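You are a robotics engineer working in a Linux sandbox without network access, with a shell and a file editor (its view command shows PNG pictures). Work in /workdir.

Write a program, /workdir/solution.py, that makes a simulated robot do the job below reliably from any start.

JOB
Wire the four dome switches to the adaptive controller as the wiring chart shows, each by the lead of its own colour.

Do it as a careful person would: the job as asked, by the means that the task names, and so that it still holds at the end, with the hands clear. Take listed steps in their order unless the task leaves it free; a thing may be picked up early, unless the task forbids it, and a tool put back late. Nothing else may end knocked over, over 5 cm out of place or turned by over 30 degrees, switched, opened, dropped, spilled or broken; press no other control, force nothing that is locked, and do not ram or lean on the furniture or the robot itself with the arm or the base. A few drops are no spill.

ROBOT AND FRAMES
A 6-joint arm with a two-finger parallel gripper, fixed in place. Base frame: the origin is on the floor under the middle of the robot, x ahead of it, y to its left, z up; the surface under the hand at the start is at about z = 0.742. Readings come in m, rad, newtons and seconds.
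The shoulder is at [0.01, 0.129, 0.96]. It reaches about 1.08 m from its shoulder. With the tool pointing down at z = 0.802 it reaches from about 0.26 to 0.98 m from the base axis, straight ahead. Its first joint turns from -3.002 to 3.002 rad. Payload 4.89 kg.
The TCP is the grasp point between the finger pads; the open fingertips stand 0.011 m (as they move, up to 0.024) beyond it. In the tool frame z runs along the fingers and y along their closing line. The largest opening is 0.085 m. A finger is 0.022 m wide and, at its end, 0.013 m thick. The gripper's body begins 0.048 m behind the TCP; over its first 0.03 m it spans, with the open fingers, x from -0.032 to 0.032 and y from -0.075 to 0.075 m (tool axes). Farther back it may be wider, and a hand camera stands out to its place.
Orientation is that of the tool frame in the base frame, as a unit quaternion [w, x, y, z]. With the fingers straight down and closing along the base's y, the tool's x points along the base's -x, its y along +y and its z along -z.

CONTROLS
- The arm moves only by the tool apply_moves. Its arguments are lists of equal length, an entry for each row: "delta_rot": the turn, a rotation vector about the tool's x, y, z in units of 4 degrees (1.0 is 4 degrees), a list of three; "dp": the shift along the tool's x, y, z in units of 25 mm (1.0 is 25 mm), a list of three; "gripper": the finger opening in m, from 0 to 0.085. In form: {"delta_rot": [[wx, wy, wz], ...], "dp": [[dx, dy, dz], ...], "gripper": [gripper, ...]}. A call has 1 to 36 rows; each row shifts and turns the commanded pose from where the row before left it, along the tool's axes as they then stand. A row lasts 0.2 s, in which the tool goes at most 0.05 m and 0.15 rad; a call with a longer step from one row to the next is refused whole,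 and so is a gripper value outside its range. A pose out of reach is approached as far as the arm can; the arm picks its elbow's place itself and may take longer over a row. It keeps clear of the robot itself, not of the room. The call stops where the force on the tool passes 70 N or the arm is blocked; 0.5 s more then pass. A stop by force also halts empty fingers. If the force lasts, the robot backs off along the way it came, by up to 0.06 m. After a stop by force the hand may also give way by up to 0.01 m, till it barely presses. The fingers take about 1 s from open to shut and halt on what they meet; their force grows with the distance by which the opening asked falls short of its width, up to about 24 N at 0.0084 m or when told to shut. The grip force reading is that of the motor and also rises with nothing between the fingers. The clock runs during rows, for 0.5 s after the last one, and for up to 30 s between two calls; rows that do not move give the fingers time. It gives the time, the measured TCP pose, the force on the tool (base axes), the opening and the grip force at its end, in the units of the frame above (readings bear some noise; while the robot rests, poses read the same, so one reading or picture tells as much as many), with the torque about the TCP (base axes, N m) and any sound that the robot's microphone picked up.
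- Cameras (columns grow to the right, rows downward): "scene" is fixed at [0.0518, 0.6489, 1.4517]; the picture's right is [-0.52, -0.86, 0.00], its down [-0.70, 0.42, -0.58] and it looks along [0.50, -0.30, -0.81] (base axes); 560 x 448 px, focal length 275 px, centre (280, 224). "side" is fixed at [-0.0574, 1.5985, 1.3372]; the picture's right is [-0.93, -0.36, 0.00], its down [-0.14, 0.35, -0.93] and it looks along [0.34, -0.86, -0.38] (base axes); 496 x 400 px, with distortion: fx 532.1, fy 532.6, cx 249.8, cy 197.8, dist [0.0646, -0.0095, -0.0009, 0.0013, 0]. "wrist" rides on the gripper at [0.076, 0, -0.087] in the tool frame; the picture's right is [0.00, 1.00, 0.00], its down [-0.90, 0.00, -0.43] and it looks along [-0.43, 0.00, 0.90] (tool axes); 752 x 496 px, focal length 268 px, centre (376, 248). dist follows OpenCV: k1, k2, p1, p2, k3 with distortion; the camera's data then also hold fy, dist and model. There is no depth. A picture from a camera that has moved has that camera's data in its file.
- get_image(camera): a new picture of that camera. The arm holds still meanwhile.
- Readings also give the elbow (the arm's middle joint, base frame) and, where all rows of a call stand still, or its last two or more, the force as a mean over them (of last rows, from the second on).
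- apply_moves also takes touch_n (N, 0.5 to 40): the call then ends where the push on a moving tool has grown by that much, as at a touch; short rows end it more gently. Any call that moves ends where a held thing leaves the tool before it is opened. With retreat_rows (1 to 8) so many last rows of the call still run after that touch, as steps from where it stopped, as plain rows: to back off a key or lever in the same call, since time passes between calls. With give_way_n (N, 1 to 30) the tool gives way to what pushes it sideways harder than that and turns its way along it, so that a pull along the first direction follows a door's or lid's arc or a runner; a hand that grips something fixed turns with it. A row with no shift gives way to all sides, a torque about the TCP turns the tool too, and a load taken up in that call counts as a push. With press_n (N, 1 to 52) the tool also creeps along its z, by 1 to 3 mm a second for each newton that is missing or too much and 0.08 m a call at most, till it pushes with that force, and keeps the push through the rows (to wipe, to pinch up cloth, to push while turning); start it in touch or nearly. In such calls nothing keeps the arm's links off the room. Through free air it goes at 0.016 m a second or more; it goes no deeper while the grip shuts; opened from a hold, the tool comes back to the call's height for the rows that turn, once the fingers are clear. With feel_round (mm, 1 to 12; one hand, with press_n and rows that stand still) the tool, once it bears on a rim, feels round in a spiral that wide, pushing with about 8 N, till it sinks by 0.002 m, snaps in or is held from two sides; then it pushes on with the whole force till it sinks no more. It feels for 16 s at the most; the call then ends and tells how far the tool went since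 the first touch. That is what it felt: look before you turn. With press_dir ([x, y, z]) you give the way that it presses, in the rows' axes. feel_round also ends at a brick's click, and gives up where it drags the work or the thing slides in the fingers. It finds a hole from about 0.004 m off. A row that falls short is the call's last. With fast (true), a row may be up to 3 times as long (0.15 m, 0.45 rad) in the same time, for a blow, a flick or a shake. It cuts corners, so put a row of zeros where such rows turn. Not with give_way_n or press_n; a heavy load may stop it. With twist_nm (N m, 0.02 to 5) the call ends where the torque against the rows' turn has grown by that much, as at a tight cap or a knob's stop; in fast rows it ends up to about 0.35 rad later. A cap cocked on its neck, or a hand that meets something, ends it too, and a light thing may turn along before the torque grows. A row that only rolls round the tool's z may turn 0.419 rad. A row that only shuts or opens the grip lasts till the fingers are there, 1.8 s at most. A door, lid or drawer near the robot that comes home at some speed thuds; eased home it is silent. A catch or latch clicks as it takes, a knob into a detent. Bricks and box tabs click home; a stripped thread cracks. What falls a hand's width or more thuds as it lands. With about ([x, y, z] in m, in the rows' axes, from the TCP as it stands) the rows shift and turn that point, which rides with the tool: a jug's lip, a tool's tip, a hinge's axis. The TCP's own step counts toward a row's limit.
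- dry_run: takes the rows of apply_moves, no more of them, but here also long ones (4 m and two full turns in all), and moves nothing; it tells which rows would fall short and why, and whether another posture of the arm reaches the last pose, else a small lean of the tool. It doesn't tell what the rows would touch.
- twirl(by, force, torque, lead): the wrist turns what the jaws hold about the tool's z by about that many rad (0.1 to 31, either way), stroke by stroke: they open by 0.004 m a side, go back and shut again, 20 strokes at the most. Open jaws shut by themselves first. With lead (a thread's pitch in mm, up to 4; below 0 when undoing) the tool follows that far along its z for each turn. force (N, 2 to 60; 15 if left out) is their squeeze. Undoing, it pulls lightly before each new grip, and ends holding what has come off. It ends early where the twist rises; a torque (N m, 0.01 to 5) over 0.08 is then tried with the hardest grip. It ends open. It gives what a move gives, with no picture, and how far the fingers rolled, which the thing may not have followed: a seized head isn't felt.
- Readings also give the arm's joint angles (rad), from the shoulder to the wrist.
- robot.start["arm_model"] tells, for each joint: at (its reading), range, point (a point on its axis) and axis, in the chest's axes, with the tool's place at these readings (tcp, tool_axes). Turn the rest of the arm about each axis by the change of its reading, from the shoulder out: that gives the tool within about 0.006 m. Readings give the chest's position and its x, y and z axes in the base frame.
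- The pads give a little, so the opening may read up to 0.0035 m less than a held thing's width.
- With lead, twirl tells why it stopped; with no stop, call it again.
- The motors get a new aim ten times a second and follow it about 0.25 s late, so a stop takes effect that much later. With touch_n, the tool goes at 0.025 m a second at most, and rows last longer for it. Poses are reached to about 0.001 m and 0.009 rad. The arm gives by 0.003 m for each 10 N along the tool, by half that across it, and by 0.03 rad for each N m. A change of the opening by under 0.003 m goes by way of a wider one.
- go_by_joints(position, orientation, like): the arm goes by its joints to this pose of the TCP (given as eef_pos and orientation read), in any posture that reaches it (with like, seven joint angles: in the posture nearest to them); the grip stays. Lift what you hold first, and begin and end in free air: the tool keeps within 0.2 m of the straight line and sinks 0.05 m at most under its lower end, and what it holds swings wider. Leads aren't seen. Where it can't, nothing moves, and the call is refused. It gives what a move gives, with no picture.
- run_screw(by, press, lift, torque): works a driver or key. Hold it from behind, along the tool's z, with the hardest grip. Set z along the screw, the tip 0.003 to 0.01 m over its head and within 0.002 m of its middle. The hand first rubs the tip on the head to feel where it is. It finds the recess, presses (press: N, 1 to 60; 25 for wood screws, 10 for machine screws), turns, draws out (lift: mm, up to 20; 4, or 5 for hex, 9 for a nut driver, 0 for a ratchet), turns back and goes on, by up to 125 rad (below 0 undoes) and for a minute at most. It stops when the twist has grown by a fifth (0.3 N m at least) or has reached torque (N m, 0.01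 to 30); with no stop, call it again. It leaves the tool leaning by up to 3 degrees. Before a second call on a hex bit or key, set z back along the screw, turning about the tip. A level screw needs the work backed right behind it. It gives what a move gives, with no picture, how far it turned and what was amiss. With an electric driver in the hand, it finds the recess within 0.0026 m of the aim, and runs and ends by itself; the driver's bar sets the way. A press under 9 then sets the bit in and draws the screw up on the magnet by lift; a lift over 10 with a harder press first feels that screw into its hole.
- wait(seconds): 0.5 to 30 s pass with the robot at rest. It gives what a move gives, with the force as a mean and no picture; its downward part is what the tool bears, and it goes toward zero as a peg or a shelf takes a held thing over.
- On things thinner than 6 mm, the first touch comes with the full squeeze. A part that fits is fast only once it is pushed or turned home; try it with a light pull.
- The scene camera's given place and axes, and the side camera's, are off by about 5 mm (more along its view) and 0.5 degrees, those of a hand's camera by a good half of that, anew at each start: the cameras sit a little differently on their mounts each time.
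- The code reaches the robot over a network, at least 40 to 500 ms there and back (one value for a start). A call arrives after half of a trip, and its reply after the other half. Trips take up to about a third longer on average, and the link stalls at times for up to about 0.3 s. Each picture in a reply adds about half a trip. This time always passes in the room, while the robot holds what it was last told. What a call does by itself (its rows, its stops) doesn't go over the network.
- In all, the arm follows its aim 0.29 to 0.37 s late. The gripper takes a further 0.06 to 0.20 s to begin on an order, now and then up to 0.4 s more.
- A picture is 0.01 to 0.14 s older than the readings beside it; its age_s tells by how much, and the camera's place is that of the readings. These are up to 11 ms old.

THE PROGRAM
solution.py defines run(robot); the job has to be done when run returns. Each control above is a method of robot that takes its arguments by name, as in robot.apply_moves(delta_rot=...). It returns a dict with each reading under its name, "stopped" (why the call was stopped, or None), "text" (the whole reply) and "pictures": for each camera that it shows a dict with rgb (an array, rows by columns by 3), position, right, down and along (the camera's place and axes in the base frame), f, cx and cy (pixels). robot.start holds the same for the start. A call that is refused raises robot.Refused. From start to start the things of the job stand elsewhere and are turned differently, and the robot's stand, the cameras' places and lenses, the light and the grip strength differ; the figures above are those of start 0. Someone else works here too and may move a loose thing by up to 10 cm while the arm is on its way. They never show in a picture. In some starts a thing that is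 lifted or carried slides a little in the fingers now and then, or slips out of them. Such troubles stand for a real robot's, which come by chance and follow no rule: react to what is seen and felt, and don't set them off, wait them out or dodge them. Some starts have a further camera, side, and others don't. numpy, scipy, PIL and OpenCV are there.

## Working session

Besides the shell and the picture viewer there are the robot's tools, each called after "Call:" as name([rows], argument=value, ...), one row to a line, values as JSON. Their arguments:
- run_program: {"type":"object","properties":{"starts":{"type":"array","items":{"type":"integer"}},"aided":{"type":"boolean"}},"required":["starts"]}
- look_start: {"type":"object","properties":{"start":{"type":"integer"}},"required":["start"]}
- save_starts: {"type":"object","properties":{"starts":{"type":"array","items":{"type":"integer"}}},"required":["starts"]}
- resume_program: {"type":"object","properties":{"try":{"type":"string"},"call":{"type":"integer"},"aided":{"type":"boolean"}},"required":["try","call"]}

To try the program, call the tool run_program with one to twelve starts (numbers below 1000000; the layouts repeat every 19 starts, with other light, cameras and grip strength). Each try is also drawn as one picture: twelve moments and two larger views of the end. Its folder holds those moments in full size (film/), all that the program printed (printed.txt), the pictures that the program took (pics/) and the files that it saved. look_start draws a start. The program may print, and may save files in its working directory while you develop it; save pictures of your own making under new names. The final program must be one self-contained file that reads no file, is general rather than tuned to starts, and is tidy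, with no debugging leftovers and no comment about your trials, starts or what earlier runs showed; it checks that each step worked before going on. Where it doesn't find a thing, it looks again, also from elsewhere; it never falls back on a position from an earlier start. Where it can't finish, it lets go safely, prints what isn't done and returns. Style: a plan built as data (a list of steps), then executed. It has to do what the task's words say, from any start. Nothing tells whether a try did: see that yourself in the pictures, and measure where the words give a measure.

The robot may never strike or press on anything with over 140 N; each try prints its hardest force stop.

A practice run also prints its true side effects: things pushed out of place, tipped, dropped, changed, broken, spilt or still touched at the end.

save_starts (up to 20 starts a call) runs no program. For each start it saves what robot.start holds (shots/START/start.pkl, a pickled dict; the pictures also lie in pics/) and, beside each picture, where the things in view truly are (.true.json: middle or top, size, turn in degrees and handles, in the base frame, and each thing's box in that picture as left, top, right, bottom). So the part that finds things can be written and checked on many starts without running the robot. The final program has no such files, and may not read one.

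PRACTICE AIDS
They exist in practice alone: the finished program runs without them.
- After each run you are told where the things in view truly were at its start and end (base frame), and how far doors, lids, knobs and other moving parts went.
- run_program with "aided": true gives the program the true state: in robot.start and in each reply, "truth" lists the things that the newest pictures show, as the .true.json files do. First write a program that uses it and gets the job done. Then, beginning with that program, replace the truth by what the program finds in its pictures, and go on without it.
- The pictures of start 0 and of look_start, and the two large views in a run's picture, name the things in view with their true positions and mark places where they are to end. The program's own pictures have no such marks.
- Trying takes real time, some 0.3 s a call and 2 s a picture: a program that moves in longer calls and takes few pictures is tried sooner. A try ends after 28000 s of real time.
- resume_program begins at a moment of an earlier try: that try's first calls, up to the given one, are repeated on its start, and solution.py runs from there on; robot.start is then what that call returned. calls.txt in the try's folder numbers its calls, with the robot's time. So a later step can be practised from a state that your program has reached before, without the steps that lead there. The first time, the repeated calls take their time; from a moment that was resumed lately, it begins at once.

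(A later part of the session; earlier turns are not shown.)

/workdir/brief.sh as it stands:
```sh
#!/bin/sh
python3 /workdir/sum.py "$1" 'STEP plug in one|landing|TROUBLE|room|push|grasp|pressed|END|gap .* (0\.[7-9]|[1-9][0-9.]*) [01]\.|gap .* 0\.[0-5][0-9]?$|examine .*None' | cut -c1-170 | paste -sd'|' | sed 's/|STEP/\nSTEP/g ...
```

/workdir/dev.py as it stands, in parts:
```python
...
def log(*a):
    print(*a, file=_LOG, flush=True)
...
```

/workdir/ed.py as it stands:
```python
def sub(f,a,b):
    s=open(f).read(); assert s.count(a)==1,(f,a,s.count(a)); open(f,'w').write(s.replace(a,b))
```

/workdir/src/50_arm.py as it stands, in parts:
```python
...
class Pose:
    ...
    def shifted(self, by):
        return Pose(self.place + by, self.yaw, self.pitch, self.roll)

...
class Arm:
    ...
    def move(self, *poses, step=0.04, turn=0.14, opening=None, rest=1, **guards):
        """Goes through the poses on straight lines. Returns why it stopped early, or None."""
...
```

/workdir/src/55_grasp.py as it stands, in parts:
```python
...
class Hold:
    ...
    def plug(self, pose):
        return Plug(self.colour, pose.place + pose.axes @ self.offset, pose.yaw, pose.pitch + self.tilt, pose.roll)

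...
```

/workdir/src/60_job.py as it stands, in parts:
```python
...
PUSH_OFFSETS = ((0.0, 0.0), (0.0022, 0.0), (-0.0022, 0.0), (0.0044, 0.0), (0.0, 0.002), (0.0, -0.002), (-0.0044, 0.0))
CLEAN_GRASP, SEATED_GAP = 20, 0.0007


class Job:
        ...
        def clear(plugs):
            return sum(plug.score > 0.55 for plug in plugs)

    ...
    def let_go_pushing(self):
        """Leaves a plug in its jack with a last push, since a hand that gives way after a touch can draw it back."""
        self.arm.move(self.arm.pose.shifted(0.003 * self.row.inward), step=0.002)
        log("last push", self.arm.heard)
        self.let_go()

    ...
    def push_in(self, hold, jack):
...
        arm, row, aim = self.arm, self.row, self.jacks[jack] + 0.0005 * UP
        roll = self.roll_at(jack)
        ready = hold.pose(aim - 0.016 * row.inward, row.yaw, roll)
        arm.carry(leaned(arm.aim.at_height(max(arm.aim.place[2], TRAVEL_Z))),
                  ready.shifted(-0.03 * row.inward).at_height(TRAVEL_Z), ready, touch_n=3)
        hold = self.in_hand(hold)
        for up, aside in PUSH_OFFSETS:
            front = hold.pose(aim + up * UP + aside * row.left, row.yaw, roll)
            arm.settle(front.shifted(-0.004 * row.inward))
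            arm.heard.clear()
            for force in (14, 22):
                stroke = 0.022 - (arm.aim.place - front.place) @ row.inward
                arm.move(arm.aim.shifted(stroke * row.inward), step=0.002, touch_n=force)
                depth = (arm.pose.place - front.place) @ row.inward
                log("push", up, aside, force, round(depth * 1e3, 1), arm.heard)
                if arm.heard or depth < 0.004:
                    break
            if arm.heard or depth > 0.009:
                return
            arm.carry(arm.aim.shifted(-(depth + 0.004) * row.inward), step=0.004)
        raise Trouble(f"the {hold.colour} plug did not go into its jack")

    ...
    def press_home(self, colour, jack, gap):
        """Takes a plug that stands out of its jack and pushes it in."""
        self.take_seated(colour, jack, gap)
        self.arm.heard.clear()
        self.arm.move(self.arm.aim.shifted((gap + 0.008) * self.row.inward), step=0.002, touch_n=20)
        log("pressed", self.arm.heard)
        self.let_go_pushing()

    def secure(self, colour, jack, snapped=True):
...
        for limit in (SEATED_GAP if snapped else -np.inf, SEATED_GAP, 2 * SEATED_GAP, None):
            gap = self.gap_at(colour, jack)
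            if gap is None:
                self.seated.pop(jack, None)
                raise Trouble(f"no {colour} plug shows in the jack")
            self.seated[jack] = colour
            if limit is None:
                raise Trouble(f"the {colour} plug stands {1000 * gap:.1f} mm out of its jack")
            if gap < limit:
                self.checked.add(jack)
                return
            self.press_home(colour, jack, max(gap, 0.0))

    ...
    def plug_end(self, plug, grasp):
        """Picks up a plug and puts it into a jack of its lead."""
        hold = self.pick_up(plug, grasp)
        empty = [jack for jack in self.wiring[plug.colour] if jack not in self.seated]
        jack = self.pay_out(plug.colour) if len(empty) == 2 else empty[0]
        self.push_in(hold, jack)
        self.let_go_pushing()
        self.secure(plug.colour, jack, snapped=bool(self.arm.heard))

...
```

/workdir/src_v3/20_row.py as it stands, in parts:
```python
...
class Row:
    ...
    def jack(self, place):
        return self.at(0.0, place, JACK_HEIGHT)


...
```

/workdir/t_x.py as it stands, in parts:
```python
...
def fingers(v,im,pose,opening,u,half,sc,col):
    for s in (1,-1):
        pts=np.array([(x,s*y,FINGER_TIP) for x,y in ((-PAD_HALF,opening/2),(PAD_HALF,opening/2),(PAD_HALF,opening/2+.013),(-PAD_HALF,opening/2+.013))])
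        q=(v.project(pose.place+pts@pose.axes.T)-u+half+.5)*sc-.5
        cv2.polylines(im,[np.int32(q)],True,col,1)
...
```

```bash
cd /workdir && for x in "135 green 6" "138 red 1" "139 red 1" "146 blue 5"; do set -- $x; echo "== $x"; n=$(grep -n -m1 "^gap [0-9]* $2 $3 " runs/020_start$1/log.txt | cut -d: -f1); sed -n "$((n-11)),$((n))p" runs/020_start$1/log.txt | sed 's/stopped in row \([0-9]*\):[^[]*/stop \1 /' | grep -v "picture" | cut -c1-135 | grep -B3 -A2 -E "^push|^last" | head -12; grep "^gap [0-9]* $2 $3 " runs/020_start$1/log.txt; done; grep -h TROUBLE runs/020*/log.txt | cut -c1-100 | sort | uniq -c; grep -h "^last push" runs/020*/log.txt | sort | uniq -c;  grep -h "^pressed" runs/020*/log.txt | sort | uniq -c
```

```text
== 135 green 6
  #277 t=668.0 rows=2  p=[0.4877, 0.4751, 0.7918] F=[0.8, -0.5, 0.2] w=0.012  
  #278 t=671.0 rows=15 {'touch_n': 14} p=[0.5011, 0.475, 0.7906] F=[-0.1, 0.8, 0.2] w=0.012 stop 12 
push -0.0022 0.0 14 9.5 []
  #279 t=673.5 rows=8 {'touch_n': 22} p=[0.506, 0.4753, 0.7913] F=[-1.1, -0.4, -0.2] w=0.012 stop 8 ['heard: snap']
push -0.0022 0.0 22 14.4 ['heard: snap']
  #280 t=675.0 rows=3  p=[0.506, 0.4753, 0.7913] F=[-8.2, -0.7, 2.9] w=0.012  
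last push ['heard: snap']
  #281 t=677.0 rows=3  p=[0.5059, 0.4753, 0.7913] F=[-0.02, -0.06, 0.03] w=0.0181  
  #282 t=678.7 rows=4  p=[0.5092, 0.4749, 0.837] F=[0.3, -0.2, -0.5] w=0.0181  
gap 284 green 6 -1.4 0.98
gap 319 green 6 -1.7 0.98
== 138 red 1
  #166 t=442.2 rows=2  p=[0.5348, 0.6969, 0.7948] F=[0.0, 0.4, 0.5] w=0.012  
  #167 t=445.6 rows=15 {'touch_n': 14} p=[0.5492, 0.6972, 0.7938] F=[-1.2, -0.1, -1.0] w=0.012 stop 13 
push 0.0 0.0 14 10.4 []
  #168 t=448.0 rows=7 {'touch_n': 22} p=[0.553, 0.6974, 0.7941] F=[-19.9, -3.1, 0.6] w=0.012  ['heard: snap']
push 0.0 0.0 22 14.2 ['heard: snap']
  #169 t=449.8 rows=4  p=[0.5529, 0.6975, 0.794] F=[-7.4, -1.9, -1.0] w=0.012  
last push ['heard: snap']
  #170 t=452.1 rows=3  p=[0.5529, 0.6975, 0.7941] F=[-0.18, -0.14, -0.01] w=0.0176  
  #171 t=453.9 rows=4  p=[0.5556, 0.6975, 0.838] F=[0.2, 0.6, -0.1] w=0.0176  
gap 173 red 1 -0.4 0.88
gap 257 red 1 -0.4 0.87
== 139 red 1
  #165 t=376.5 rows=2  p=[0.4874, 0.6975, 0.795] F=[-0.5, -0.3, 0.5] w=0.0123  
  #166 t=379.8 rows=15 {'touch_n': 14} p=[0.5028, 0.6971, 0.7934] F=[2.0, -0.1, 0.5] w=0.0123 stop 14 
push -0.0022 0.0 14 11.3 []
  #167 t=382.0 rows=7 {'touch_n': 22} p=[0.5071, 0.6974, 0.7937] F=[-16.9, -5.4, 1.8] w=0.0123  ['heard: snap']
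push -0.0022 0.0 22 15.6 ['heard: snap']
  #168 t=383.4 rows=3  p=[0.5073, 0.6975, 0.7937] F=[-6.8, -3.3, -0.2] w=0.0123  
last push ['heard: snap']
  #169 t=385.3 rows=3  p=[0.5073, 0.6976, 0.7939] F=[0.19, -0.17, -0.24] w=0.0177  
  #170 t=386.9 rows=4  p=[0.5091, 0.6973, 0.8383] F=[-0.2, 0.3, 0.3] w=0.0177  
gap 172 red 1 0.1 0.87
gap 299 red 1 0.0 0.86
== 146 blue 5
  #137 t=319.8 rows=2  p=[0.4394, 0.6554, 0.7925] F=[0.2, 0.5, -0.4] w=0.0121  
  #138 t=322.8 rows=14 {'touch_n': 14} p=[0.4538, 0.6552, 0.7916] F=[3.6, 2.6, -2.9] w=0.0121 stop 12 
push 0.0 0.0 14 10.7 []
  #139 t=325.1 rows=7 {'touch_n': 22} p=[0.4572, 0.6551, 0.7919] F=[-18.9, 0.2, 1.0] w=0.0121  ['heard: snap']
push 0.0 0.0 22 14.1 ['heard: snap']
  #140 t=326.8 rows=4  p=[0.4572, 0.6548, 0.7919] F=[-5.6, 4.5, -3.2] w=0.0121  
last push ['heard: snap']
  #141 t=328.9 rows=3  p=[0.4572, 0.6549, 0.792] F=[-0.09, 0.2, 0.19] w=0.0179  
  #142 t=330.5 rows=4  p=[0.458, 0.6539, 0.8393] F=[-0.3, -0.2, -0.6] w=0.0179  
gap 144 blue 5 -0.3 0.93
gap 312 blue 5 -0.0 0.92
     96 last push ['heard: snap']
      6 last push []
      2 pressed ['heard: snap']
      4 pressed []
```

```bash
cd /workdir && for f in runs/018_start48 runs/016_start27 runs/020*; do grep -q "^pressed" $f/log.txt && { echo "== $f"; grep -E "^(push|pressed|gap|last)" $f/log.txt | grep -B4 -A2 "^pressed" | grep -v "^last" | tr '\n' '|' | sed "s/'heard: //g"; echo; }; done; python3 - <<'E'
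import glob,re,collections
import numpy as np
c=collections.Counter(); t=collections.Counter()
for f in sorted(glob.glob('/workdir/runs/0[12][890]_*/log.txt')):
    if '010_' in f: continue
    stall=False; off=None; end=''
    for l in open(f):
        if l.startswith('STEP'): end='first' if 'one end' in l else 'second'
        if l.startswith('in hand'): stall=False; off=0; new=True
        m=re.match(r'push (\S+) (\S+) (\d+) (\S+) (.*)',l)
        if m:
            if m[3]=='22': stall=True
            off=(float(m[1]),float(m[2]))
        m=re.match(r'gap \d+ (\w+) (\d)',l)
        if m and off is not None:
            t[end,m[2]]+=1; c[end,m[2],'stall']+=stall; c[end,m[2],off]+= off!=(0,0); off=None
for k in sorted(t): print(k,t[k],{kk[2]:v for kk,v in c.items() if kk[:2]==k and v})
E
```

```text
== runs/018_start48
gap 170 blue 5 -0.6 0.97|push 0.0 0.0 14 20.3 []|push 0.0 0.0 22 20.3 []|gap 195 blue 2 1.0 0.86|pressed [snap']|gap 205 blue 2 -1.0 0.87|push 0.0 0.0 14 -1.5 []|--|gap 271 green 6 -2.3 1.0|gap 273 red 8 -1.3 0.98|gap 275 blue 2 -1.1 0.86|gap 277 green 3 1.1 0.87|pressed [snap']|gap 288 green 3 0.1 0.87|gap 290 yellow 0 -1.7 0.86|
== runs/016_start27
push 0.0 0.0 14 14.1 [snap']|gap 111 red 1 0.1 0.85|push 0.0 0.0 14 13.5 [snap']|gap 135 red 8 1.0 1.0|pressed 1.7 [snap']|gap 146 red 8 -1.3 1.0|push 0.0 0.0 14 14.6 [snap']|
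== runs/020_start135
push 0.0 0.0 14 9.6 []|push 0.0 0.0 22 13.2 [snap']|gap 88 yellow 0 0.8 0.87|pressed []|gap 100 yellow 0 -1.4 0.87|--|push 0.0 0.0 14 8.6 []|push 0.0 0.0 22 11.7 []|gap 211 blue 5 1.6 0.96|pressed [snap']|gap 223 blue 5 -1.3 0.97|
== runs/020_start139
push 0.0 0.0 14 9.5 []|push 0.0 0.0 22 10.7 []|gap 228 yellow 4 4.7 0.97|pressed [snap']|gap 240 yellow 4 -1.1 0.95|
== runs/020_start146
push 0.0 0.0 14 13.2 [snap']|gap 60 yellow 0 0.9 0.85|pressed []|gap 72 yellow 0 0.6 0.85|--|push 0.0 0.0 14 8.3 []|push 0.0 0.0 22 12.8 [snap']|gap 201 red 1 0.9 0.84|pressed []|gap 213 red 1 -0.1 0.85|--|push 0.0 0.0 14 13.7 [snap']|gap 292 green 3 0.2 0.87|gap 294 yellow 0 0.7 0.85|pressed []|gap 306 yellow 0 0.5 0.86|
('first', '0') 31 {'stall': 4, (0.0022, 0.0): 1}
('first', '1') 26 {'stall': 8}
('first', '2') 5 {}
('first', '5') 26 {'stall': 6, (-0.0022, 0.0): 1}
('first', '6') 31 {'stall': 4, (0.0022, 0.0): 2, (-0.0022, 0.0): 2}
('first', '8') 5 {}
('second', '1') 5 {'stall': 1, (-0.0022, 0.0): 1}
('second', '2') 26 {'stall': 3}
('second', '3') 31 {'stall': 2, (0.0022, 0.0): 1}
('second', '4') 31 {'stall': 2, (-0.0022, 0.0): 1}
('second', '5') 5 {}
('second', '8') 26 {}
```

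```bash
cd /workdir && python3 - <<'E'
from ed import sub
f='src/60_job.py'
sub(f,'''CLEAN_GRASP, SEATED_GAP = 20, 0.0007
''','''EASY_PUSH, HARD_PUSH = 14, 22
CLEAN_GRASP, SEATED_GAP = 20, 0.0007
''')
sub(f,'''        """Carries the held plug before its jack and pushes it home; if the pin meets the face, tries all round."""
''','''        """Carries the held plug before its jack and pushes it in; if the pin meets the face, tries all round.

        Returns whether the plug snapped home without binding in the jack or sliding in the fingers.
        """
''')
sub(f,'for force in (14, 22):','for force in (EASY_PUSH, HARD_PUSH):')
sub(f,'''            if arm.heard or depth > 0.009:
                return
''','''            if arm.heard or depth > 0.009:
                return bool(arm.heard) and force == EASY_PUSH and depth < 0.017
''')
sub(f,'''    def secure(self, colour, jack, snapped=True):
        """Makes sure that a plug is all the way in its jack. One that stands out or has not snapped is pressed home."""
        for limit in (SEATED_GAP if snapped else -np.inf,''','''    def secure(self, colour, jack, in_doubt=False):
        """Makes sure that a plug is all the way in its jack. One that stands out or is in doubt is pressed home."""
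        for limit in (-np.inf if in_doubt else SEATED_GAP,''')
sub(f,'''        self.push_in(hold, jack)
        self.let_go_pushing()
        self.secure(plug.colour, jack, snapped=bool(self.arm.heard))''','''        smooth = self.push_in(hold, jack)
        self.let_go_pushing()
        self.secure(plug.colour, jack, in_doubt=not smooth)''')
sub(f,'''        self.arm.heard.clear()
        self.arm.move(self.arm.aim.shifted((gap + 0.008) * self.row.inward), step=0.002, touch_n=20)
        log("pressed", self.arm.heard)''','''        log("pressing", self.arm.heard.clear())
        self.arm.move(self.arm.aim.shifted((gap + 0.008) * self.row.inward), step=0.002, touch_n=20)
        log("pressed", self.arm.heard)''')
E
./mk.sh dev; for s in 133 135 139 146 158; do ./brief.sh 020_start$s; done
```

```text
== runs/020_start133
yellow lead|grasp None|grasp None|room 0 [(14, 'move_aside', 0.065), (17, 'move_aside', 0.083), (20, 'sweep_out', 0), (20, 'sweep_out', 0), (20, 'sweep_out', 0), (20, 'sweep_out', 0)]|grasp None|grasp (0.003, 0.019, 17.0, 0.0, 0.7708, 0.036)|landing 0 0.21 -0.078 -0.07|P 13.7s|last pushs|g(0.0, -0.0, 0.767, 0.0)|P 13.3s|last pushs
green lead|g(0.0, -0.0, 0.767, 0.0)|landing 6 0.11 -0.24 -0.19|P 13.3s|last pushs|g(0.0, -0.0, 0.767, 0.0)|P 13.4s|last pushs|gap 174 green 3 0.1 0.85
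blue lead|g(0.0, -0.0, 0.767, 0.0)|landing 5 0.21 -0.24 -0.18|P 13.7s|last pushs|g(0.0, -0.0, 0.767, 0.0)|P 13.9s|last pushs
red lead|g(0.0, -0.0, 0.767, 0.0)|landing 8 0.21 0.21 -0.21|P 13.9s|last pushs|g(0.0, 0.0, 0.767, 0.0)|P 13.7s|last pushs|gap 286 red 1 0.0 0.87|END {0: 'yellow', 4: 'yellow', 6: 'green', 3: 'green', 5: 'blue', 2: 'blue', 8: 'red', 1: 'red'}
== runs/020_start135
yellow lead|grasp None|grasp None|room 0 [(16, 'move_aside', 0.077), (20, 'move_aside', 0.095), (20, 'sweep_out', 0), (20, 'sweep_out', 0), (20, 'sweep_out', 0), (20, 'sweep_out', 0)]|grasp None|g(1.0, 0.0, 0.7706, 0.0)|landing 0 0.1 -0.128 -0.26|P 9.6 []|push 0.0 0.0 22 13.2s|last pushs|gap 88 yellow 0 0.8 0.87|pressed []|last push []|g(0.0, -0.0, 0.7679, 0.0)|P 14.2s|last pushs
red lead|g(0.0, 0.0, 0.767, 0.0)|landing 1 0.12 -0.198 -0.28|P 14.0s|last pushs|g(0.0, -0.0, 0.7679, 0.0)|P 14.2s|last pushs
blue lead|g(0.0, -0.0, 0.7679, 0.0)|landing 5 0.15 -0.24 -0.23|P 8.6 []|push 0.0 0.0 22 11.7 []|last push []|gap 211 blue 5 1.6 0.96|presseds|last pushs|g(0.0, -0.0, 0.768, 0.0)|P 13.9s|last pushs
green lead|g(0.0, -0.0, 0.767, 0.0)|landing 6 0.15 -0.24 -0.24|P 0.9 []|push 0.0022 0.0 14 0.9 []|push -0.0022 0.0 14 9.5 []|push -0.0022 0.0 22 14.4s|last pushs|g(0.0, -0.0, 0.7679, 0.0)|P 13.5s|last pushs|END {0: 'yellow', 4: 'yellow', 1: 'red', 8: 'red', 5: 'blue', 2: 'blue', 6: 'green', 3: 'green'}
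== runs/020_start139
blue lead|grasp None|grasp None|room 0 [(20, 'sweep_out', 0), (20, 'sweep_out', 0), (20, 'sweep_out', 0), (20, 'sweep_out', 0)]|grasp None|grasp (0.0, 0.024, 4.6, -0.0, 0.7708, 0.0)|landing 2 0.15 0.188 -0.3|P 14.4s|last pushs|g(0.0, 0.0, 0.767, 0.0)|P 13.7s|last pushs
red lead|g(0.5, 0.1, 0.7688, 0.0)|landing 8 0.15 0.24 -0.27|P 13.3s|last pushs|g(2.6, 0.0, 0.7708, 0.0)|P 2.2 []|push 0.0022 0.0 14 2.5 []|push -0.0022 0.0 14 11.3 []|push -0.0022 0.0 22 15.6s|last pushs|gap 172 red 1 0.1 0.87
yellow lead|g(0.0, -0.0, 0.7681, 0.0)|landing 0 0.21 -0.078 0.58|P 13.6s|last pushs|grasp (0.008, 0.024, 2.4, -0.0, 0.7689, 0.0)|P 9.5 []|push 0.0 0.0 22 10.7 []|last push []|gap 228 yellow 4 4.7 0.97|presseds|last pushs
green lead|g(0.0, -0.0, 0.767, 0.0)|landing 6 0.15 -0.24 -0.24|P 13.6s|last pushs|g(0.0, -0.0, 0.7682, 0.0)|P 12.2 []|push 0.0 0.0 22 14.0s|last pushs|gap 299 red 1 0.0 0.86|END {2: 'blue', 5: 'blue', 8: 'red', 1: 'red', 0: 'yellow', 4: 'yellow', 6: 'green', 3: 'green'}
== runs/020_start146
yellow lead|g(0.0, -0.0, 0.767, 0.0)|landing 0 0.1 -0.128 -0.07|P 13.2s|last pushs|gap 60 yellow 0 0.9 0.85|pressed []|last push []|grasp (0.0, 0.024, 59.6, -0.0, 0.767, 0.0)|room 0 [(7, 'move_aside', -0.026), (18, 'move_aside', 0.089), (30, 'start_over', 0)]|g(0.0, -0.0, 0.767, 0.0)|P 13.3s|last pushs
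blue lead|g(0.0, -0.0, 0.767, 0.0)|landing 5 0.15 -0.24 -0.23|P 10.7 []|push 0.0 0.0 22 14.1s|last pushs|g(0.0, -0.0, 0.767, 0.0)|P 13.6s|last pushs|gap 169 blue 2 0.1 0.86
red lead|g(0.0, -0.0, 0.767, 0.0)|landing 1 0.15 -0.188 -0.31|P 8.3 []|push 0.0 0.0 22 12.8s|last pushs|gap 201 red 1 0.9 0.84|pressed []|last push []|g(0.0, -0.0, 0.767, 0.0)|P 14.0s|last pushs
green lead|g(0.0, -0.0, 0.767, 0.0)|landing 6 0.15 -0.24 -0.24|P 14.5s|last pushs|g(0.0, -0.0, 0.767, 0.0)|P 13.7s|last pushs|gap 292 green 3 0.2 0.87|gap 294 yellow 0 0.7 0.85|pressed []|last push []|END {0: 'yellow', 4: 'yellow', 5: 'blue', 2: 'blue', 1: 'red', 8: 'red', 6: 'green', 3: 'green'}
== runs/020_start158
blue lead|grasp None|grasp None|room 0 [(20, 'sweep_out', 0), (20, 'sweep_out', 0), (20, 'sweep_out', 0), (20, 'sweep_out', 0)]|grasp None|g(38.5, -0.1, 0.7718, 0.0)|room 1 [(20, 'sweep_out', 0), (20, 'sweep_out', 0), (38, 'move_aside', 0.003)]|g(0.0, 0.0, 0.7678, 0.0)|landing 2 0.15 0.188 -0.3|P 13.6s|last pushs|g(0.0, 0.0, 0.767, 0.0)|P 14.5s|last pushs
red lead|g(0.5, 0.1, 0.768, 0.0)|landing 8 0.15 0.2 -0.25|P 15.8s|last pushs|g(0.0, 0.0, 0.767, 0.0)|P 13.2s|last pushs
yellow lead|g(0.0, -0.0, 0.767, 0.0)|landing 0 0.12 -0.128 0.55|P 13.7s|last pushs|g(0.0, -0.0, 0.7684, 0.0)|P 12.9s|last pushs
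green lead|g(0.0, -0.0, 0.767, 0.0)|landing 6 0.15 -0.24 -0.24|P 1.4 []|push 0.0022 0.0 14 0.8 []|push -0.0022 0.0 14 10.2 []|push -0.0022 0.0 22 14.4s|last pushs|g(0.0, -0.0, 0.7682, 0.0)|P 13.6s|last pushs|END {2: 'blue', 5: 'blue', 8: 'red', 1: 'red', 0: 'yellow', 4: 'yellow', 6: 'green', 3: 'green'}
```

Call:
run_program(starts=[1001,2002,3003,4004,5005,6006,7007,8008,9009,10010,11011,12012])

```text
start 1001: the program ran to its end; ended at 727 s after 292 calls; force stops 0; side effects: none; picture: runs/021_start1001/film.png
truly, at the start (base frame, m): green lead middle [0.258, 0.703, 0.744]; green plug middle [0.267, 0.897, 0.748], turned -88.0 degrees; green plug middle [0.249, 0.509, 0.748], turned -95.0 degrees; red lead middle [0.287, 0.583, 0.744]; red plug middle [0.316, 0.774, 0.748], turned -106.0 degrees; red plug middle [0.258, 0.391, 0.748], turned -94.0 degrees; blue lead middle [0.335, 0.723, 0.744]; blue plug middle [0.31, 0.917, 0.748], turned -93.0 degrees; blue plug middle [0.344, 0.53, 0.748], turned -81.0 degrees; yellow lead middle [0.394, 0.705, 0.744]; yellow plug middle [0.41, 0.898, 0.748], turned -119.0 degrees; yellow plug middle [0.378, 0.511, 0.748], turned -71.0 degrees; encoder roller middle [0.506, 0.297, 0.76], turned -90.0 degrees; encoder roller middle [0.506, 0.246, 0.76], turned -90.0 degrees; blue screwdriver middle [0.335, 0.29, 0.757], turned 0.0 degrees; brass idler roller middle [0.5, 0.195, 0.76], turned -90.0 degrees
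truly, at the end (base frame, m): green lead middle [0.371, 0.543, 0.759]; green plug middle [0.463, 0.433, 0.774], turned 154.0 degrees; green plug middle [0.463, 0.625, 0.774], turned -53.0 degrees; red lead middle [0.368, 0.667, 0.755]; red plug middle [0.463, 0.565, 0.774], turned 144.0 degrees; red plug middle [0.463, 0.747, 0.774], turned -107.0 degrees; blue lead middle [0.365, 0.591, 0.755]; blue plug middle [0.463, 0.503, 0.774], turned -114.0 degrees; blue plug middle [0.463, 0.655, 0.774], turned 88.0 degrees; yellow lead middle [0.381, 0.767, 0.754]; yellow plug middle [0.463, 0.685, 0.774], turned 100.0 degrees; yellow plug middle [0.463, 0.817, 0.774], turned -89.0 degrees; wiring chart middle [0.694, 0.695, 0.875], turned -93.0 degrees; green arcade button middle [0.464, 0.941, 0.759], turned 90.0 degrees; white arcade button middle [0.527, 0.941, 0.759], turned 90.0 degrees; encoder roller middle [0.506, 0.297, 0.76], turned -90.0 degrees
all four switches are wired as the chart shows

start 2002: the program ran to its end; ended at 625 s after 271 calls; force stops 0; side effects: none; picture: runs/021_start2002/film.png
truly, at the start (base frame, m): green lead middle [0.39, 0.503, 0.744]; green plug middle [0.383, 0.697, 0.748], turned -84.0 degrees; green plug middle [0.397, 0.309, 0.748], turned -91.0 degrees; red lead middle [0.535, 0.656, 0.744]; red plug middle [0.498, 0.846, 0.748], turned -84.0 degrees; red plug middle [0.573, 0.466, 0.748], turned -72.0 degrees; blue lead middle [0.523, 0.492, 0.747]; blue plug middle [0.557, 0.684, 0.748], turned -118.0 degrees; blue plug middle [0.517, 0.298, 0.748], turned 156.0 degrees; yellow lead middle [0.517, 0.564, 0.745]; yellow plug middle [0.529, 0.756, 0.748], turned -99.0 degrees; yellow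 plug middle [0.517, 0.37, 0.748], turned 43.0 degrees; blue screwdriver middle [0.485, 0.24, 0.757], turned 0.0 degrees; encoder roller middle [0.656, 0.247, 0.76], turned -90.0 degrees; encoder roller middle [0.656, 0.196, 0.76], turned -90.0 degrees; trackball housing middle [0.495, 0.12, 0.762], turned -90.0 degrees
truly, at the end (base frame, m): green lead middle [0.52, 0.492, 0.759]; green plug middle [0.613, 0.383, 0.774], turned -147.0 degrees; green plug middle [0.613, 0.575, 0.774], turned -3.0 degrees; red lead middle [0.519, 0.616, 0.756]; red plug middle [0.613, 0.697, 0.774], turned -112.0 degrees; red plug middle [0.613, 0.515, 0.774], turned 90.0 degrees; blue lead middle [0.515, 0.541, 0.756]; blue plug middle [0.613, 0.453, 0.774], turned -73.0 degrees; blue plug middle [0.613, 0.605, 0.774], turned -126.0 degrees; yellow lead middle [0.517, 0.715, 0.755]; yellow plug middle [0.613, 0.767, 0.774], turned 91.0 degrees; yellow plug middle [0.613, 0.635, 0.774], turned 115.0 degrees; wiring chart middle [0.848, 0.638, 0.875], turned -82.0 degrees; green arcade button middle [0.614, 0.891, 0.759], turned 90.0 degrees; white arcade button middle [0.677, 0.891, 0.759], turned 90.0 degrees; encoder roller middle [0.656, 0.247, 0.76], turned -90.0 degrees
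all four switches are wired as the chart shows

start 3003: the program ran to its end; ended at 806 s after 342 calls; force stops 0; side effects: none; picture: runs/021_start3003/film.png
truly, at the start (base frame, m): green lead middle [0.358, 0.574, 0.744]; green plug middle [0.358, 0.768, 0.748], turned -85.0 degrees; green plug middle [0.359, 0.38, 0.748], turned -92.0 degrees; red lead middle [0.441, 0.541, 0.744]; red plug middle [0.403, 0.73, 0.748], turned -100.0 degrees; red plug middle [0.479, 0.352, 0.748], turned -87.0 degrees; blue lead middle [0.432, 0.6, 0.745]; blue plug middle [0.457, 0.793, 0.748], turned -87.0 degrees; blue plug middle [0.394, 0.41, 0.748], turned 176.0 degrees; yellow lead middle [0.529, 0.724, 0.744]; yellow plug middle [0.523, 0.918, 0.748], turned -112.0 degrees; yellow plug middle [0.534, 0.53, 0.748], turned -65.0 degrees; blue screwdriver middle [0.435, 0.29, 0.757], turned 0.0 degrees
truly, at the end (base frame, m): green lead middle [0.471, 0.543, 0.758]; green plug middle [0.563, 0.433, 0.774], turned 165.0 degrees; green plug middle [0.563, 0.625, 0.774], turned -2.0 degrees; red lead middle [0.466, 0.662, 0.756]; red plug middle [0.563, 0.565, 0.774], turned -93.0 degrees; red plug middle [0.563, 0.747, 0.774], turned -89.0 degrees; blue lead middle [0.466, 0.595, 0.756]; blue plug middle [0.563, 0.503, 0.774], turned -131.0 degrees; blue plug middle [0.563, 0.655, 0.774], turned 142.0 degrees; yellow lead middle [0.498, 0.766, 0.756]; yellow plug middle [0.563, 0.685, 0.774], turned -162.0 degrees; yellow plug middle [0.563, 0.817, 0.774], turned -90.0 degrees; wiring chart middle [0.829, 0.627, 0.875], turned -85.0 degrees; green arcade button middle [0.564, 0.941, 0.759], turned 90.0 degrees; white arcade button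 middle [0.627, 0.941, 0.759], turned 90.0 degrees; encoder roller middle [0.606, 0.297, 0.76], turned -90.0 degrees
all four switches are wired as the chart shows

start 4004: the program ran to its end; ended at 734 s after 342 calls; force stops 0; side effects: none; picture: runs/021_start4004/film.png
truly, at the start (base frame, m): green lead middle [0.447, 0.678, 0.744]; green plug middle [0.506, 0.863, 0.748], turned -109.0 degrees; green plug middle [0.388, 0.493, 0.748], turned -124.0 degrees; red lead middle [0.442, 0.605, 0.745]; red plug middle [0.452, 0.794, 0.748], turned -53.0 degrees; red plug middle [0.44, 0.413, 0.748], turned -72.0 degrees; blue lead middle [0.582, 0.568, 0.744]; blue plug middle [0.586, 0.762, 0.748], turned -103.0 degrees; blue plug middle [0.578, 0.374, 0.748], turned -77.0 degrees; yellow lead middle [0.543, 0.493, 0.744]; yellow plug middle [0.557, 0.686, 0.748], turned -118.0 degrees; yellow plug middle [0.528, 0.299, 0.748], turned -71.0 degrees
truly, at the end (base frame, m): green lead middle [0.521, 0.494, 0.758]; green plug middle [0.613, 0.383, 0.774], turned -42.0 degrees; green plug middle [0.613, 0.575, 0.774], turned -33.0 degrees; red lead middle [0.518, 0.616, 0.756]; red plug middle [0.613, 0.515, 0.774], turned -86.0 degrees; red plug middle [0.613, 0.697, 0.774], turned -65.0 degrees; blue lead middle [0.519, 0.531, 0.753]; blue plug middle [0.613, 0.605, 0.774], turned -85.0 degrees; blue plug middle [0.613, 0.453, 0.774], turned 92.0 degrees; yellow lead middle [0.512, 0.713, 0.754]; yellow plug middle [0.613, 0.635, 0.774], turned -72.0 degrees; yellow plug middle [0.613, 0.767, 0.774], turned -90.0 degrees; wiring chart middle [0.852, 0.663, 0.875], turned -81.0 degrees; green arcade button middle [0.614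, 0.891, 0.759], turned 90.0 degrees; white arcade button middle [0.677, 0.891, 0.759], turned 90.0 degrees; encoder roller middle [0.656, 0.247, 0.76], turned -90.0 degrees
all four switches are wired as the chart shows

start 5005: the program ran to its end; ended at 619 s after 281 calls; force stops 0; side effects: none; picture: runs/021_start5005/film.png
truly, at the start (base frame, m): green lead middle [0.312, 0.6, 0.744]; green plug middle [0.308, 0.794, 0.748], turned -84.0 degrees; green plug middle [0.317, 0.406, 0.748], turned -91.0 degrees; red lead middle [0.443, 0.49, 0.745]; red plug middle [0.484, 0.676, 0.749], turned 161.0 degrees; red plug middle [0.408, 0.302, 0.748], turned -54.0 degrees; blue lead middle [0.392, 0.611, 0.744]; blue plug middle [0.382, 0.804, 0.748], turned -99.0 degrees; blue plug middle [0.401, 0.417, 0.748], turned -73.0 degrees; yellow lead middle [0.466, 0.631, 0.745]; yellow plug middle [0.495, 0.82, 0.748], turned -155.0 degrees; yellow plug middle [0.431, 0.445, 0.748], turned -94.0 degrees; trackball leaflet middle [0.759, 0.1, 0.875], turned -90.0 degrees; red ball middle [0.586, 0.077, 0.775], turned 90.0 degrees; brass idler roller middle [0.55, 0.146, 0.76], turned -90.0 degrees; encoder roller middle [0.556, 0.197, 0.76], turned -90.0 degrees
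truly, at the end (base frame, m): green lead middle [0.42, 0.493, 0.758]; green plug middle [0.513, 0.383, 0.774], turned 126.0 degrees; green plug middle [0.513, 0.575, 0.774], turned 42.0 degrees; red lead middle [0.417, 0.615, 0.755]; red plug middle [0.513, 0.515, 0.774], turned 62.0 degrees; red plug middle [0.512, 0.697, 0.774], turned 126.0 degrees; blue lead middle [0.415, 0.545, 0.755]; blue plug middle [0.513, 0.453, 0.774], turned 113.0 degrees; blue plug middle [0.512, 0.605, 0.774], turned -138.0 degrees; yellow lead middle [0.41, 0.703, 0.754]; yellow plug middle [0.513, 0.635, 0.774], turned -80.0 degrees; yellow plug middle [0.513, 0.767, 0.774], turned 58.0 degrees; wiring chart middle [0.754, 0.648, 0.875], turned -78.0 degrees; green arcade button middle [0.514, 0.891, 0.759], turned 90.0 degrees; white arcade button middle [0.577, 0.891, 0.759], turned 90.0 degrees; encoder roller middle [0.556, 0.248, 0.76], turned -90.0 degrees
all four switches are wired as the chart shows

start 6006: the program ran to its end; ended at 756 s after 308 calls; force stops 0; side effects: none; picture: runs/021_start6006/film.png
truly, at the start (base frame, m): green lead middle [0.364, 0.588, 0.745]; green plug middle [0.411, 0.776, 0.748], turned -85.0 degrees; green plug middle [0.307, 0.404, 0.748], turned -167.0 degrees; red lead middle [0.348, 0.552, 0.744]; red plug middle [0.351, 0.744, 0.748], turned -108.0 degrees; red plug middle [0.341, 0.36, 0.748], turned -86.0 degrees; blue lead middle [0.369, 0.422, 0.744]; blue plug middle [0.409, 0.612, 0.748], turned -99.0 degrees; blue plug middle [0.328, 0.232, 0.748], turned -88.0 degrees; yellow lead middle [0.472, 0.469, 0.744]; yellow plug middle [0.466, 0.662, 0.748], turned -112.0 degrees; yellow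 plug middle [0.477, 0.275, 0.748], turned -65.0 degrees; blue screwdriver middle [0.385, 0.14, 0.757], turned 0.0 degrees; encoder roller middle [0.556, 0.147, 0.76], turned -90.0 degrees; encoder roller middle [0.556, 0.096, 0.76], turned -90.0 degrees
truly, at the end (base frame, m): green lead middle [0.42, 0.392, 0.758]; green plug middle [0.513, 0.283, 0.774], turned -108.0 degrees; green plug middle [0.513, 0.475, 0.774], turned -162.0 degrees; red lead middle [0.419, 0.514, 0.755]; red plug middle [0.513, 0.597, 0.774], turned -94.0 degrees; red plug middle [0.513, 0.415, 0.774], turned -100.0 degrees; blue lead middle [0.415, 0.442, 0.755]; blue plug middle [0.513, 0.353, 0.774], turned -44.0 degrees; blue plug middle [0.513, 0.505, 0.774], turned 43.0 degrees; yellow lead middle [0.415, 0.591, 0.755]; yellow plug middle [0.513, 0.667, 0.774], turned -69.0 degrees; yellow plug middle [0.513, 0.535, 0.774], turned -90.0 degrees; wiring chart middle [0.783, 0.454, 0.875], turned -88.0 degrees; green arcade button middle [0.514, 0.791, 0.759], turned 90.0 degrees; white arcade button middle [0.577, 0.791, 0.759], turned 90.0 degrees; encoder roller middle [0.556, 0.147, 0.76], turned -90.0 degrees
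blue lead: the fingers were held up beside the plug
all four switches are wired as the chart shows

start 7007: the program ran to its end; ended at 711 s after 334 calls; force stops 0; side effects: none; picture: runs/021_start7007/film.png
truly, at the start (base frame, m): green lead middle [0.242, 0.603, 0.744]; green plug middle [0.245, 0.797, 0.748], turned -86.0 degrees; green plug middle [0.239, 0.409, 0.748], turned -93.0 degrees; red lead middle [0.285, 0.446, 0.744]; red plug middle [0.29, 0.64, 0.748], turned -102.0 degrees; red plug middle [0.28, 0.253, 0.748], turned -87.0 degrees; blue lead middle [0.401, 0.632, 0.745]; blue plug middle [0.37, 0.819, 0.748], turned -110.0 degrees; blue plug middle [0.424, 0.444, 0.748], turned -86.0 degrees; yellow lead middle [0.425, 0.477, 0.745]; yellow plug middle [0.425, 0.664, 0.748], turned -99.0 degrees; yellow plug middle [0.437, 0.287, 0.748], turned -92.0 degrees; blue screwdriver middle [0.335, 0.19, 0.757], turned 0.0 degrees; encoder roller middle [0.506, 0.197, 0.76], turned -90.0 degrees; encoder roller middle [0.506, 0.146, 0.76], turned -90.0 degrees; trackball housing middle [0.345, 0.07, 0.762], turned -90.0 degrees
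truly, at the end (base frame, m): green lead middle [0.371, 0.443, 0.757]; green plug middle [0.463, 0.333, 0.774], turned -105.0 degrees; green plug middle [0.463, 0.525, 0.774], turned 4.0 degrees; red lead middle [0.368, 0.567, 0.755]; red plug middle [0.463, 0.465, 0.774], turned -82.0 degrees; red plug middle [0.463, 0.647, 0.774], turned 144.0 degrees; blue lead middle [0.368, 0.476, 0.753]; blue plug middle [0.463, 0.403, 0.774], turned -90.0 degrees; blue plug middle [0.463, 0.555, 0.774], turned -90.0 degrees; yellow lead middle [0.39, 0.63, 0.753]; yellow plug middle [0.463, 0.585, 0.774], turned 178.0 degrees; yellow plug middle [0.463, 0.717, 0.774], turned 103.0 degrees; wiring chart middle [0.714, 0.569, 0.875], turned -80.0 degrees; green arcade button middle [0.464, 0.841, 0.759], turned 90.0 degrees; white arcade button middle [0.527, 0.841, 0.759], turned 90.0 degrees; encoder roller middle [0.506, 0.197, 0.76], turned -90.0 degrees
all four switches are wired as the chart shows

start 8008: the program ran to its end; ended at 692 s after 270 calls; force stops 0; side effects: none; picture: runs/021_start8008/film.png
truly, at the start (base frame, m): green lead middle [0.271, 0.694, 0.744]; green plug middle [0.289, 0.887, 0.748], turned -91.0 degrees; green plug middle [0.254, 0.501, 0.748], turned -98.0 degrees; red lead middle [0.381, 0.715, 0.745]; red plug middle [0.33, 0.902, 0.748], turned -158.0 degrees; red plug middle [0.432, 0.528, 0.748], turned -18.0 degrees; blue lead middle [0.391, 0.544, 0.746]; blue plug middle [0.402, 0.738, 0.748], turned -109.0 degrees; blue plug middle [0.408, 0.35, 0.748], turned 153.0 degrees; yellow lead middle [0.383, 0.621, 0.744]; yellow plug middle [0.371, 0.813, 0.748], turned -110.0 degrees; yellow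 plug middle [0.401, 0.428, 0.748], turned -2.0 degrees; trackball leaflet middle [0.709, 0.15, 0.875], turned -90.0 degrees; red ball middle [0.536, 0.127, 0.775], turned 90.0 degrees; brass idler roller middle [0.5, 0.195, 0.76], turned -90.0 degrees; cross screw middle [0.472, 0.149, 0.758], turned 90.0 degrees
truly, at the end (base frame, m): green lead middle [0.371, 0.543, 0.759]; green plug middle [0.463, 0.433, 0.774], turned 150.0 degrees; green plug middle [0.463, 0.625, 0.774], turned 12.0 degrees; red lead middle [0.369, 0.665, 0.756]; red plug middle [0.463, 0.747, 0.774], turned 113.0 degrees; red plug middle [0.463, 0.565, 0.774], turned -27.0 degrees; blue lead middle [0.365, 0.592, 0.756]; blue plug middle [0.463, 0.503, 0.774], turned -81.0 degrees; blue plug middle [0.463, 0.655, 0.774], turned 114.0 degrees; yellow lead middle [0.362, 0.761, 0.754]; yellow plug middle [0.463, 0.685, 0.774], turned -107.0 degrees; yellow plug middle [0.463, 0.817, 0.774], turned -95.0 degrees; wiring chart middle [0.735, 0.639, 0.875], turned -90.0 degrees; green arcade button middle [0.464, 0.941, 0.759], turned 90.0 degrees; white arcade button middle [0.527, 0.941, 0.759], turned 90.0 degrees; encoder roller middle [0.506, 0.297, 0.76], turned -90.0 degrees
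all four switches are wired as the chart shows

start 9009: the program ran to its end; ended at 627 s after 288 calls; force stops 0; side effects: none; picture: runs/021_start9009/film.png
truly, at the start (base frame, m): green lead middle [0.349, 0.618, 0.744]; green plug middle [0.344, 0.811, 0.748], turned -84.0 degrees; green plug middle [0.353, 0.424, 0.748], turned -91.0 degrees; red lead middle [0.415, 0.631, 0.744]; red plug middle [0.415, 0.825, 0.748], turned -100.0 degrees; red plug middle [0.414, 0.437, 0.748], turned -85.0 degrees; blue lead middle [0.5, 0.654, 0.744]; blue plug middle [0.54, 0.844, 0.748], turned -114.0 degrees; blue plug middle [0.46, 0.464, 0.748], turned -87.0 degrees; yellow lead middle [0.495, 0.543, 0.745]; yellow plug middle [0.489, 0.737, 0.748], turned 12.0 degrees; yellow plug middle [0.498, 0.35, 0.748], turned -37.0 degrees; blue screwdriver middle [0.435, 0.29, 0.757], turned 0.0 degrees
truly, at the end (base frame, m): green lead middle [0.47, 0.543, 0.759]; green plug middle [0.563, 0.433, 0.774], turned 17.0 degrees; green plug middle [0.563, 0.625, 0.774], turned 128.0 degrees; red lead middle [0.466, 0.66, 0.757]; red plug middle [0.563, 0.565, 0.774], turned 60.0 degrees; red plug middle [0.563, 0.747, 0.774], turned -91.0 degrees; blue lead middle [0.465, 0.593, 0.755]; blue plug middle [0.563, 0.503, 0.774], turned -69.0 degrees; blue plug middle [0.563, 0.655, 0.774], turned -173.0 degrees; yellow lead middle [0.462, 0.762, 0.754]; yellow plug middle [0.563, 0.685, 0.774], turned -37.0 degrees; yellow plug middle [0.563, 0.817, 0.774], turned -91.0 degrees; wiring chart middle [0.834, 0.688, 0.875], turned -87.0 degrees; green arcade button middle [0.564, 0.941, 0.759], turned 90.0 degrees; white arcade button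 middle [0.627, 0.941, 0.759], turned 90.0 degrees; encoder roller middle [0.606, 0.298, 0.76], turned -90.0 degrees
yellow lead: no loose yellow plug is in view
all four switches are wired as the chart shows

start 10010: the program ran to its end; ended at 676 s after 270 calls; force stops 0; side effects: none; picture: runs/021_start10010/film.png
truly, at the start (base frame, m): green lead middle [0.337, 0.594, 0.744]; green plug middle [0.333, 0.788, 0.748], turned -84.0 degrees; green plug middle [0.341, 0.4, 0.748], turned -91.0 degrees; red lead middle [0.361, 0.679, 0.744]; red plug middle [0.346, 0.873, 0.748], turned -96.0 degrees; red plug middle [0.376, 0.486, 0.748], turned -81.0 degrees; blue lead middle [0.443, 0.595, 0.744]; blue plug middle [0.436, 0.789, 0.748], turned -100.0 degrees; blue plug middle [0.449, 0.401, 0.748], turned -74.0 degrees; yellow lead middle [0.5, 0.606, 0.744]; yellow plug middle [0.498, 0.8, 0.748], turned -113.0 degrees; yellow plug middle [0.502, 0.412, 0.748], turned -66.0 degrees; brass idler roller middle [0.6, 0.195, 0.76], turned -90.0 degrees; encoder roller middle [0.606, 0.246, 0.76], turned -90.0 degrees; trackball housing middle [0.445, 0.17, 0.762], turned -90.0 degrees; red ball middle [0.636, 0.127, 0.775], turned 90.0 degrees
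truly, at the end (base frame, m): green lead middle [0.47, 0.543, 0.759]; green plug middle [0.563, 0.433, 0.774], turned 125.0 degrees; green plug middle [0.563, 0.625, 0.774], turned -74.0 degrees; red lead middle [0.47, 0.668, 0.756]; red plug middle [0.563, 0.747, 0.774], turned 95.0 degrees; red plug middle [0.563, 0.565, 0.774], turned 96.0 degrees; blue lead middle [0.465, 0.593, 0.755]; blue plug middle [0.563, 0.503, 0.774], turned -93.0 degrees; blue plug middle [0.563, 0.655, 0.774], turned 57.0 degrees; yellow lead middle [0.466, 0.756, 0.755]; yellow plug middle [0.563, 0.817, 0.774], turned 90.0 degrees; yellow plug middle [0.563, 0.685, 0.774], turned 108.0 degrees; wiring chart middle [0.798, 0.75, 0.875], turned -88.0 degrees; green arcade button middle [0.564, 0.941, 0.759], turned 90.0 degrees; white arcade button middle [0.627, 0.941, 0.759], turned 90.0 degrees; encoder roller middle [0.606, 0.297, 0.76], turned -90.0 degrees
all four switches are wired as the chart shows

start 11011: the program ran to its end; ended at 642 s after 293 calls; force stops 0; side effects: none; picture: runs/021_start11011/film.png
truly, at the start (base frame, m): green lead middle [0.317, 0.641, 0.744]; green plug middle [0.303, 0.834, 0.748], turned -82.0 degrees; green plug middle [0.33, 0.447, 0.748], turned -89.0 degrees; red lead middle [0.466, 0.504, 0.744]; red plug middle [0.456, 0.697, 0.748], turned -98.0 degrees; red plug middle [0.474, 0.31, 0.748], turned -83.0 degrees; blue lead middle [0.393, 0.65, 0.744]; blue plug middle [0.404, 0.844, 0.748], turned -105.0 degrees; blue plug middle [0.381, 0.457, 0.748], turned -79.0 degrees; yellow lead middle [0.436, 0.661, 0.744]; yellow plug middle [0.46, 0.856, 0.748], turned -145.0 degrees; yellow plug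 middle [0.425, 0.469, 0.748], turned -46.0 degrees; blue screwdriver middle [0.385, 0.24, 0.757], turned 0.0 degrees; encoder roller middle [0.556, 0.247, 0.76], turned -90.0 degrees; encoder roller middle [0.556, 0.196, 0.76], turned -90.0 degrees; trackball housing middle [0.395, 0.12, 0.762], turned -90.0 degrees
truly, at the end (base frame, m): green lead middle [0.421, 0.492, 0.757]; green plug middle [0.513, 0.383, 0.774], turned 126.0 degrees; green plug middle [0.513, 0.575, 0.774], turned -86.0 degrees; red lead middle [0.425, 0.622, 0.754]; red plug middle [0.513, 0.515, 0.774], turned -99.0 degrees; red plug middle [0.513, 0.697, 0.774], turned 141.0 degrees; blue lead middle [0.415, 0.544, 0.755]; blue plug middle [0.513, 0.453, 0.774], turned -39.0 degrees; blue plug middle [0.513, 0.605, 0.774], turned -91.0 degrees; yellow lead middle [0.413, 0.688, 0.756]; yellow plug middle [0.513, 0.635, 0.774], turned -110.0 degrees; yellow plug middle [0.513, 0.767, 0.774], turned 86.0 degrees; wiring chart middle [0.751, 0.597, 0.875], turned -83.0 degrees; green arcade button middle [0.514, 0.891, 0.759], turned 90.0 degrees; white arcade button middle [0.577, 0.891, 0.759], turned 90.0 degrees; encoder roller middle [0.556, 0.247, 0.76], turned -90.0 degrees
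all four switches are wired as the chart shows

start 12012: the program ran to its end; ended at 747 s after 296 calls; force stops 0; side effects: none; picture: runs/021_start12012/film.png
truly, at the start (base frame, m): green lead middle [0.324, 0.622, 0.745]; green plug middle [0.335, 0.816, 0.748], turned -121.0 degrees; green plug middle [0.314, 0.429, 0.748], turned -90.0 degrees; red lead middle [0.306, 0.506, 0.744]; red plug middle [0.282, 0.699, 0.748], turned -100.0 degrees; red plug middle [0.334, 0.314, 0.748], turned -67.0 degrees; blue lead middle [0.391, 0.456, 0.744]; blue plug middle [0.399, 0.65, 0.748], turned -104.0 degrees; blue plug middle [0.382, 0.262, 0.748], turned -79.0 degrees; yellow lead middle [0.435, 0.502, 0.744]; yellow plug middle [0.456, 0.695, 0.748], turned -120.0 degrees; yellow plug middle [0.413, 0.31, 0.748], turned -73.0 degrees; blue screwdriver middle [0.385, 0.19, 0.757], turned 0.0 degrees; encoder roller middle [0.556, 0.197, 0.76], turned -90.0 degrees; encoder roller middle [0.556, 0.146, 0.76], turned -90.0 degrees; brass idler roller middle [0.55, 0.095, 0.76], turned -90.0 degrees
truly, at the end (base frame, m): green lead middle [0.421, 0.442, 0.758]; green plug middle [0.513, 0.333, 0.774], turned 166.0 degrees; green plug middle [0.513, 0.525, 0.774], turned -1.0 degrees; red lead middle [0.418, 0.568, 0.758]; red plug middle [0.513, 0.465, 0.774], turned 114.0 degrees; red plug middle [0.513, 0.647, 0.774], turned 92.0 degrees; blue lead middle [0.415, 0.493, 0.754]; blue plug middle [0.513, 0.403, 0.774], turned -99.0 degrees; blue plug middle [0.513, 0.555, 0.774], turned 47.0 degrees; yellow lead middle [0.415, 0.648, 0.754]; yellow plug middle [0.513, 0.717, 0.774], turned -62.0 degrees; yellow plug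 middle [0.513, 0.585, 0.774], turned 98.0 degrees; wiring chart middle [0.753, 0.57, 0.875], turned -99.0 degrees; green arcade button middle [0.514, 0.841, 0.759], turned 90.0 degrees; white arcade button middle [0.577, 0.841, 0.759], turned 90.0 degrees; encoder roller middle [0.556, 0.197, 0.76], turned -90.0 degrees
all four switches are wired as the chart shows
```

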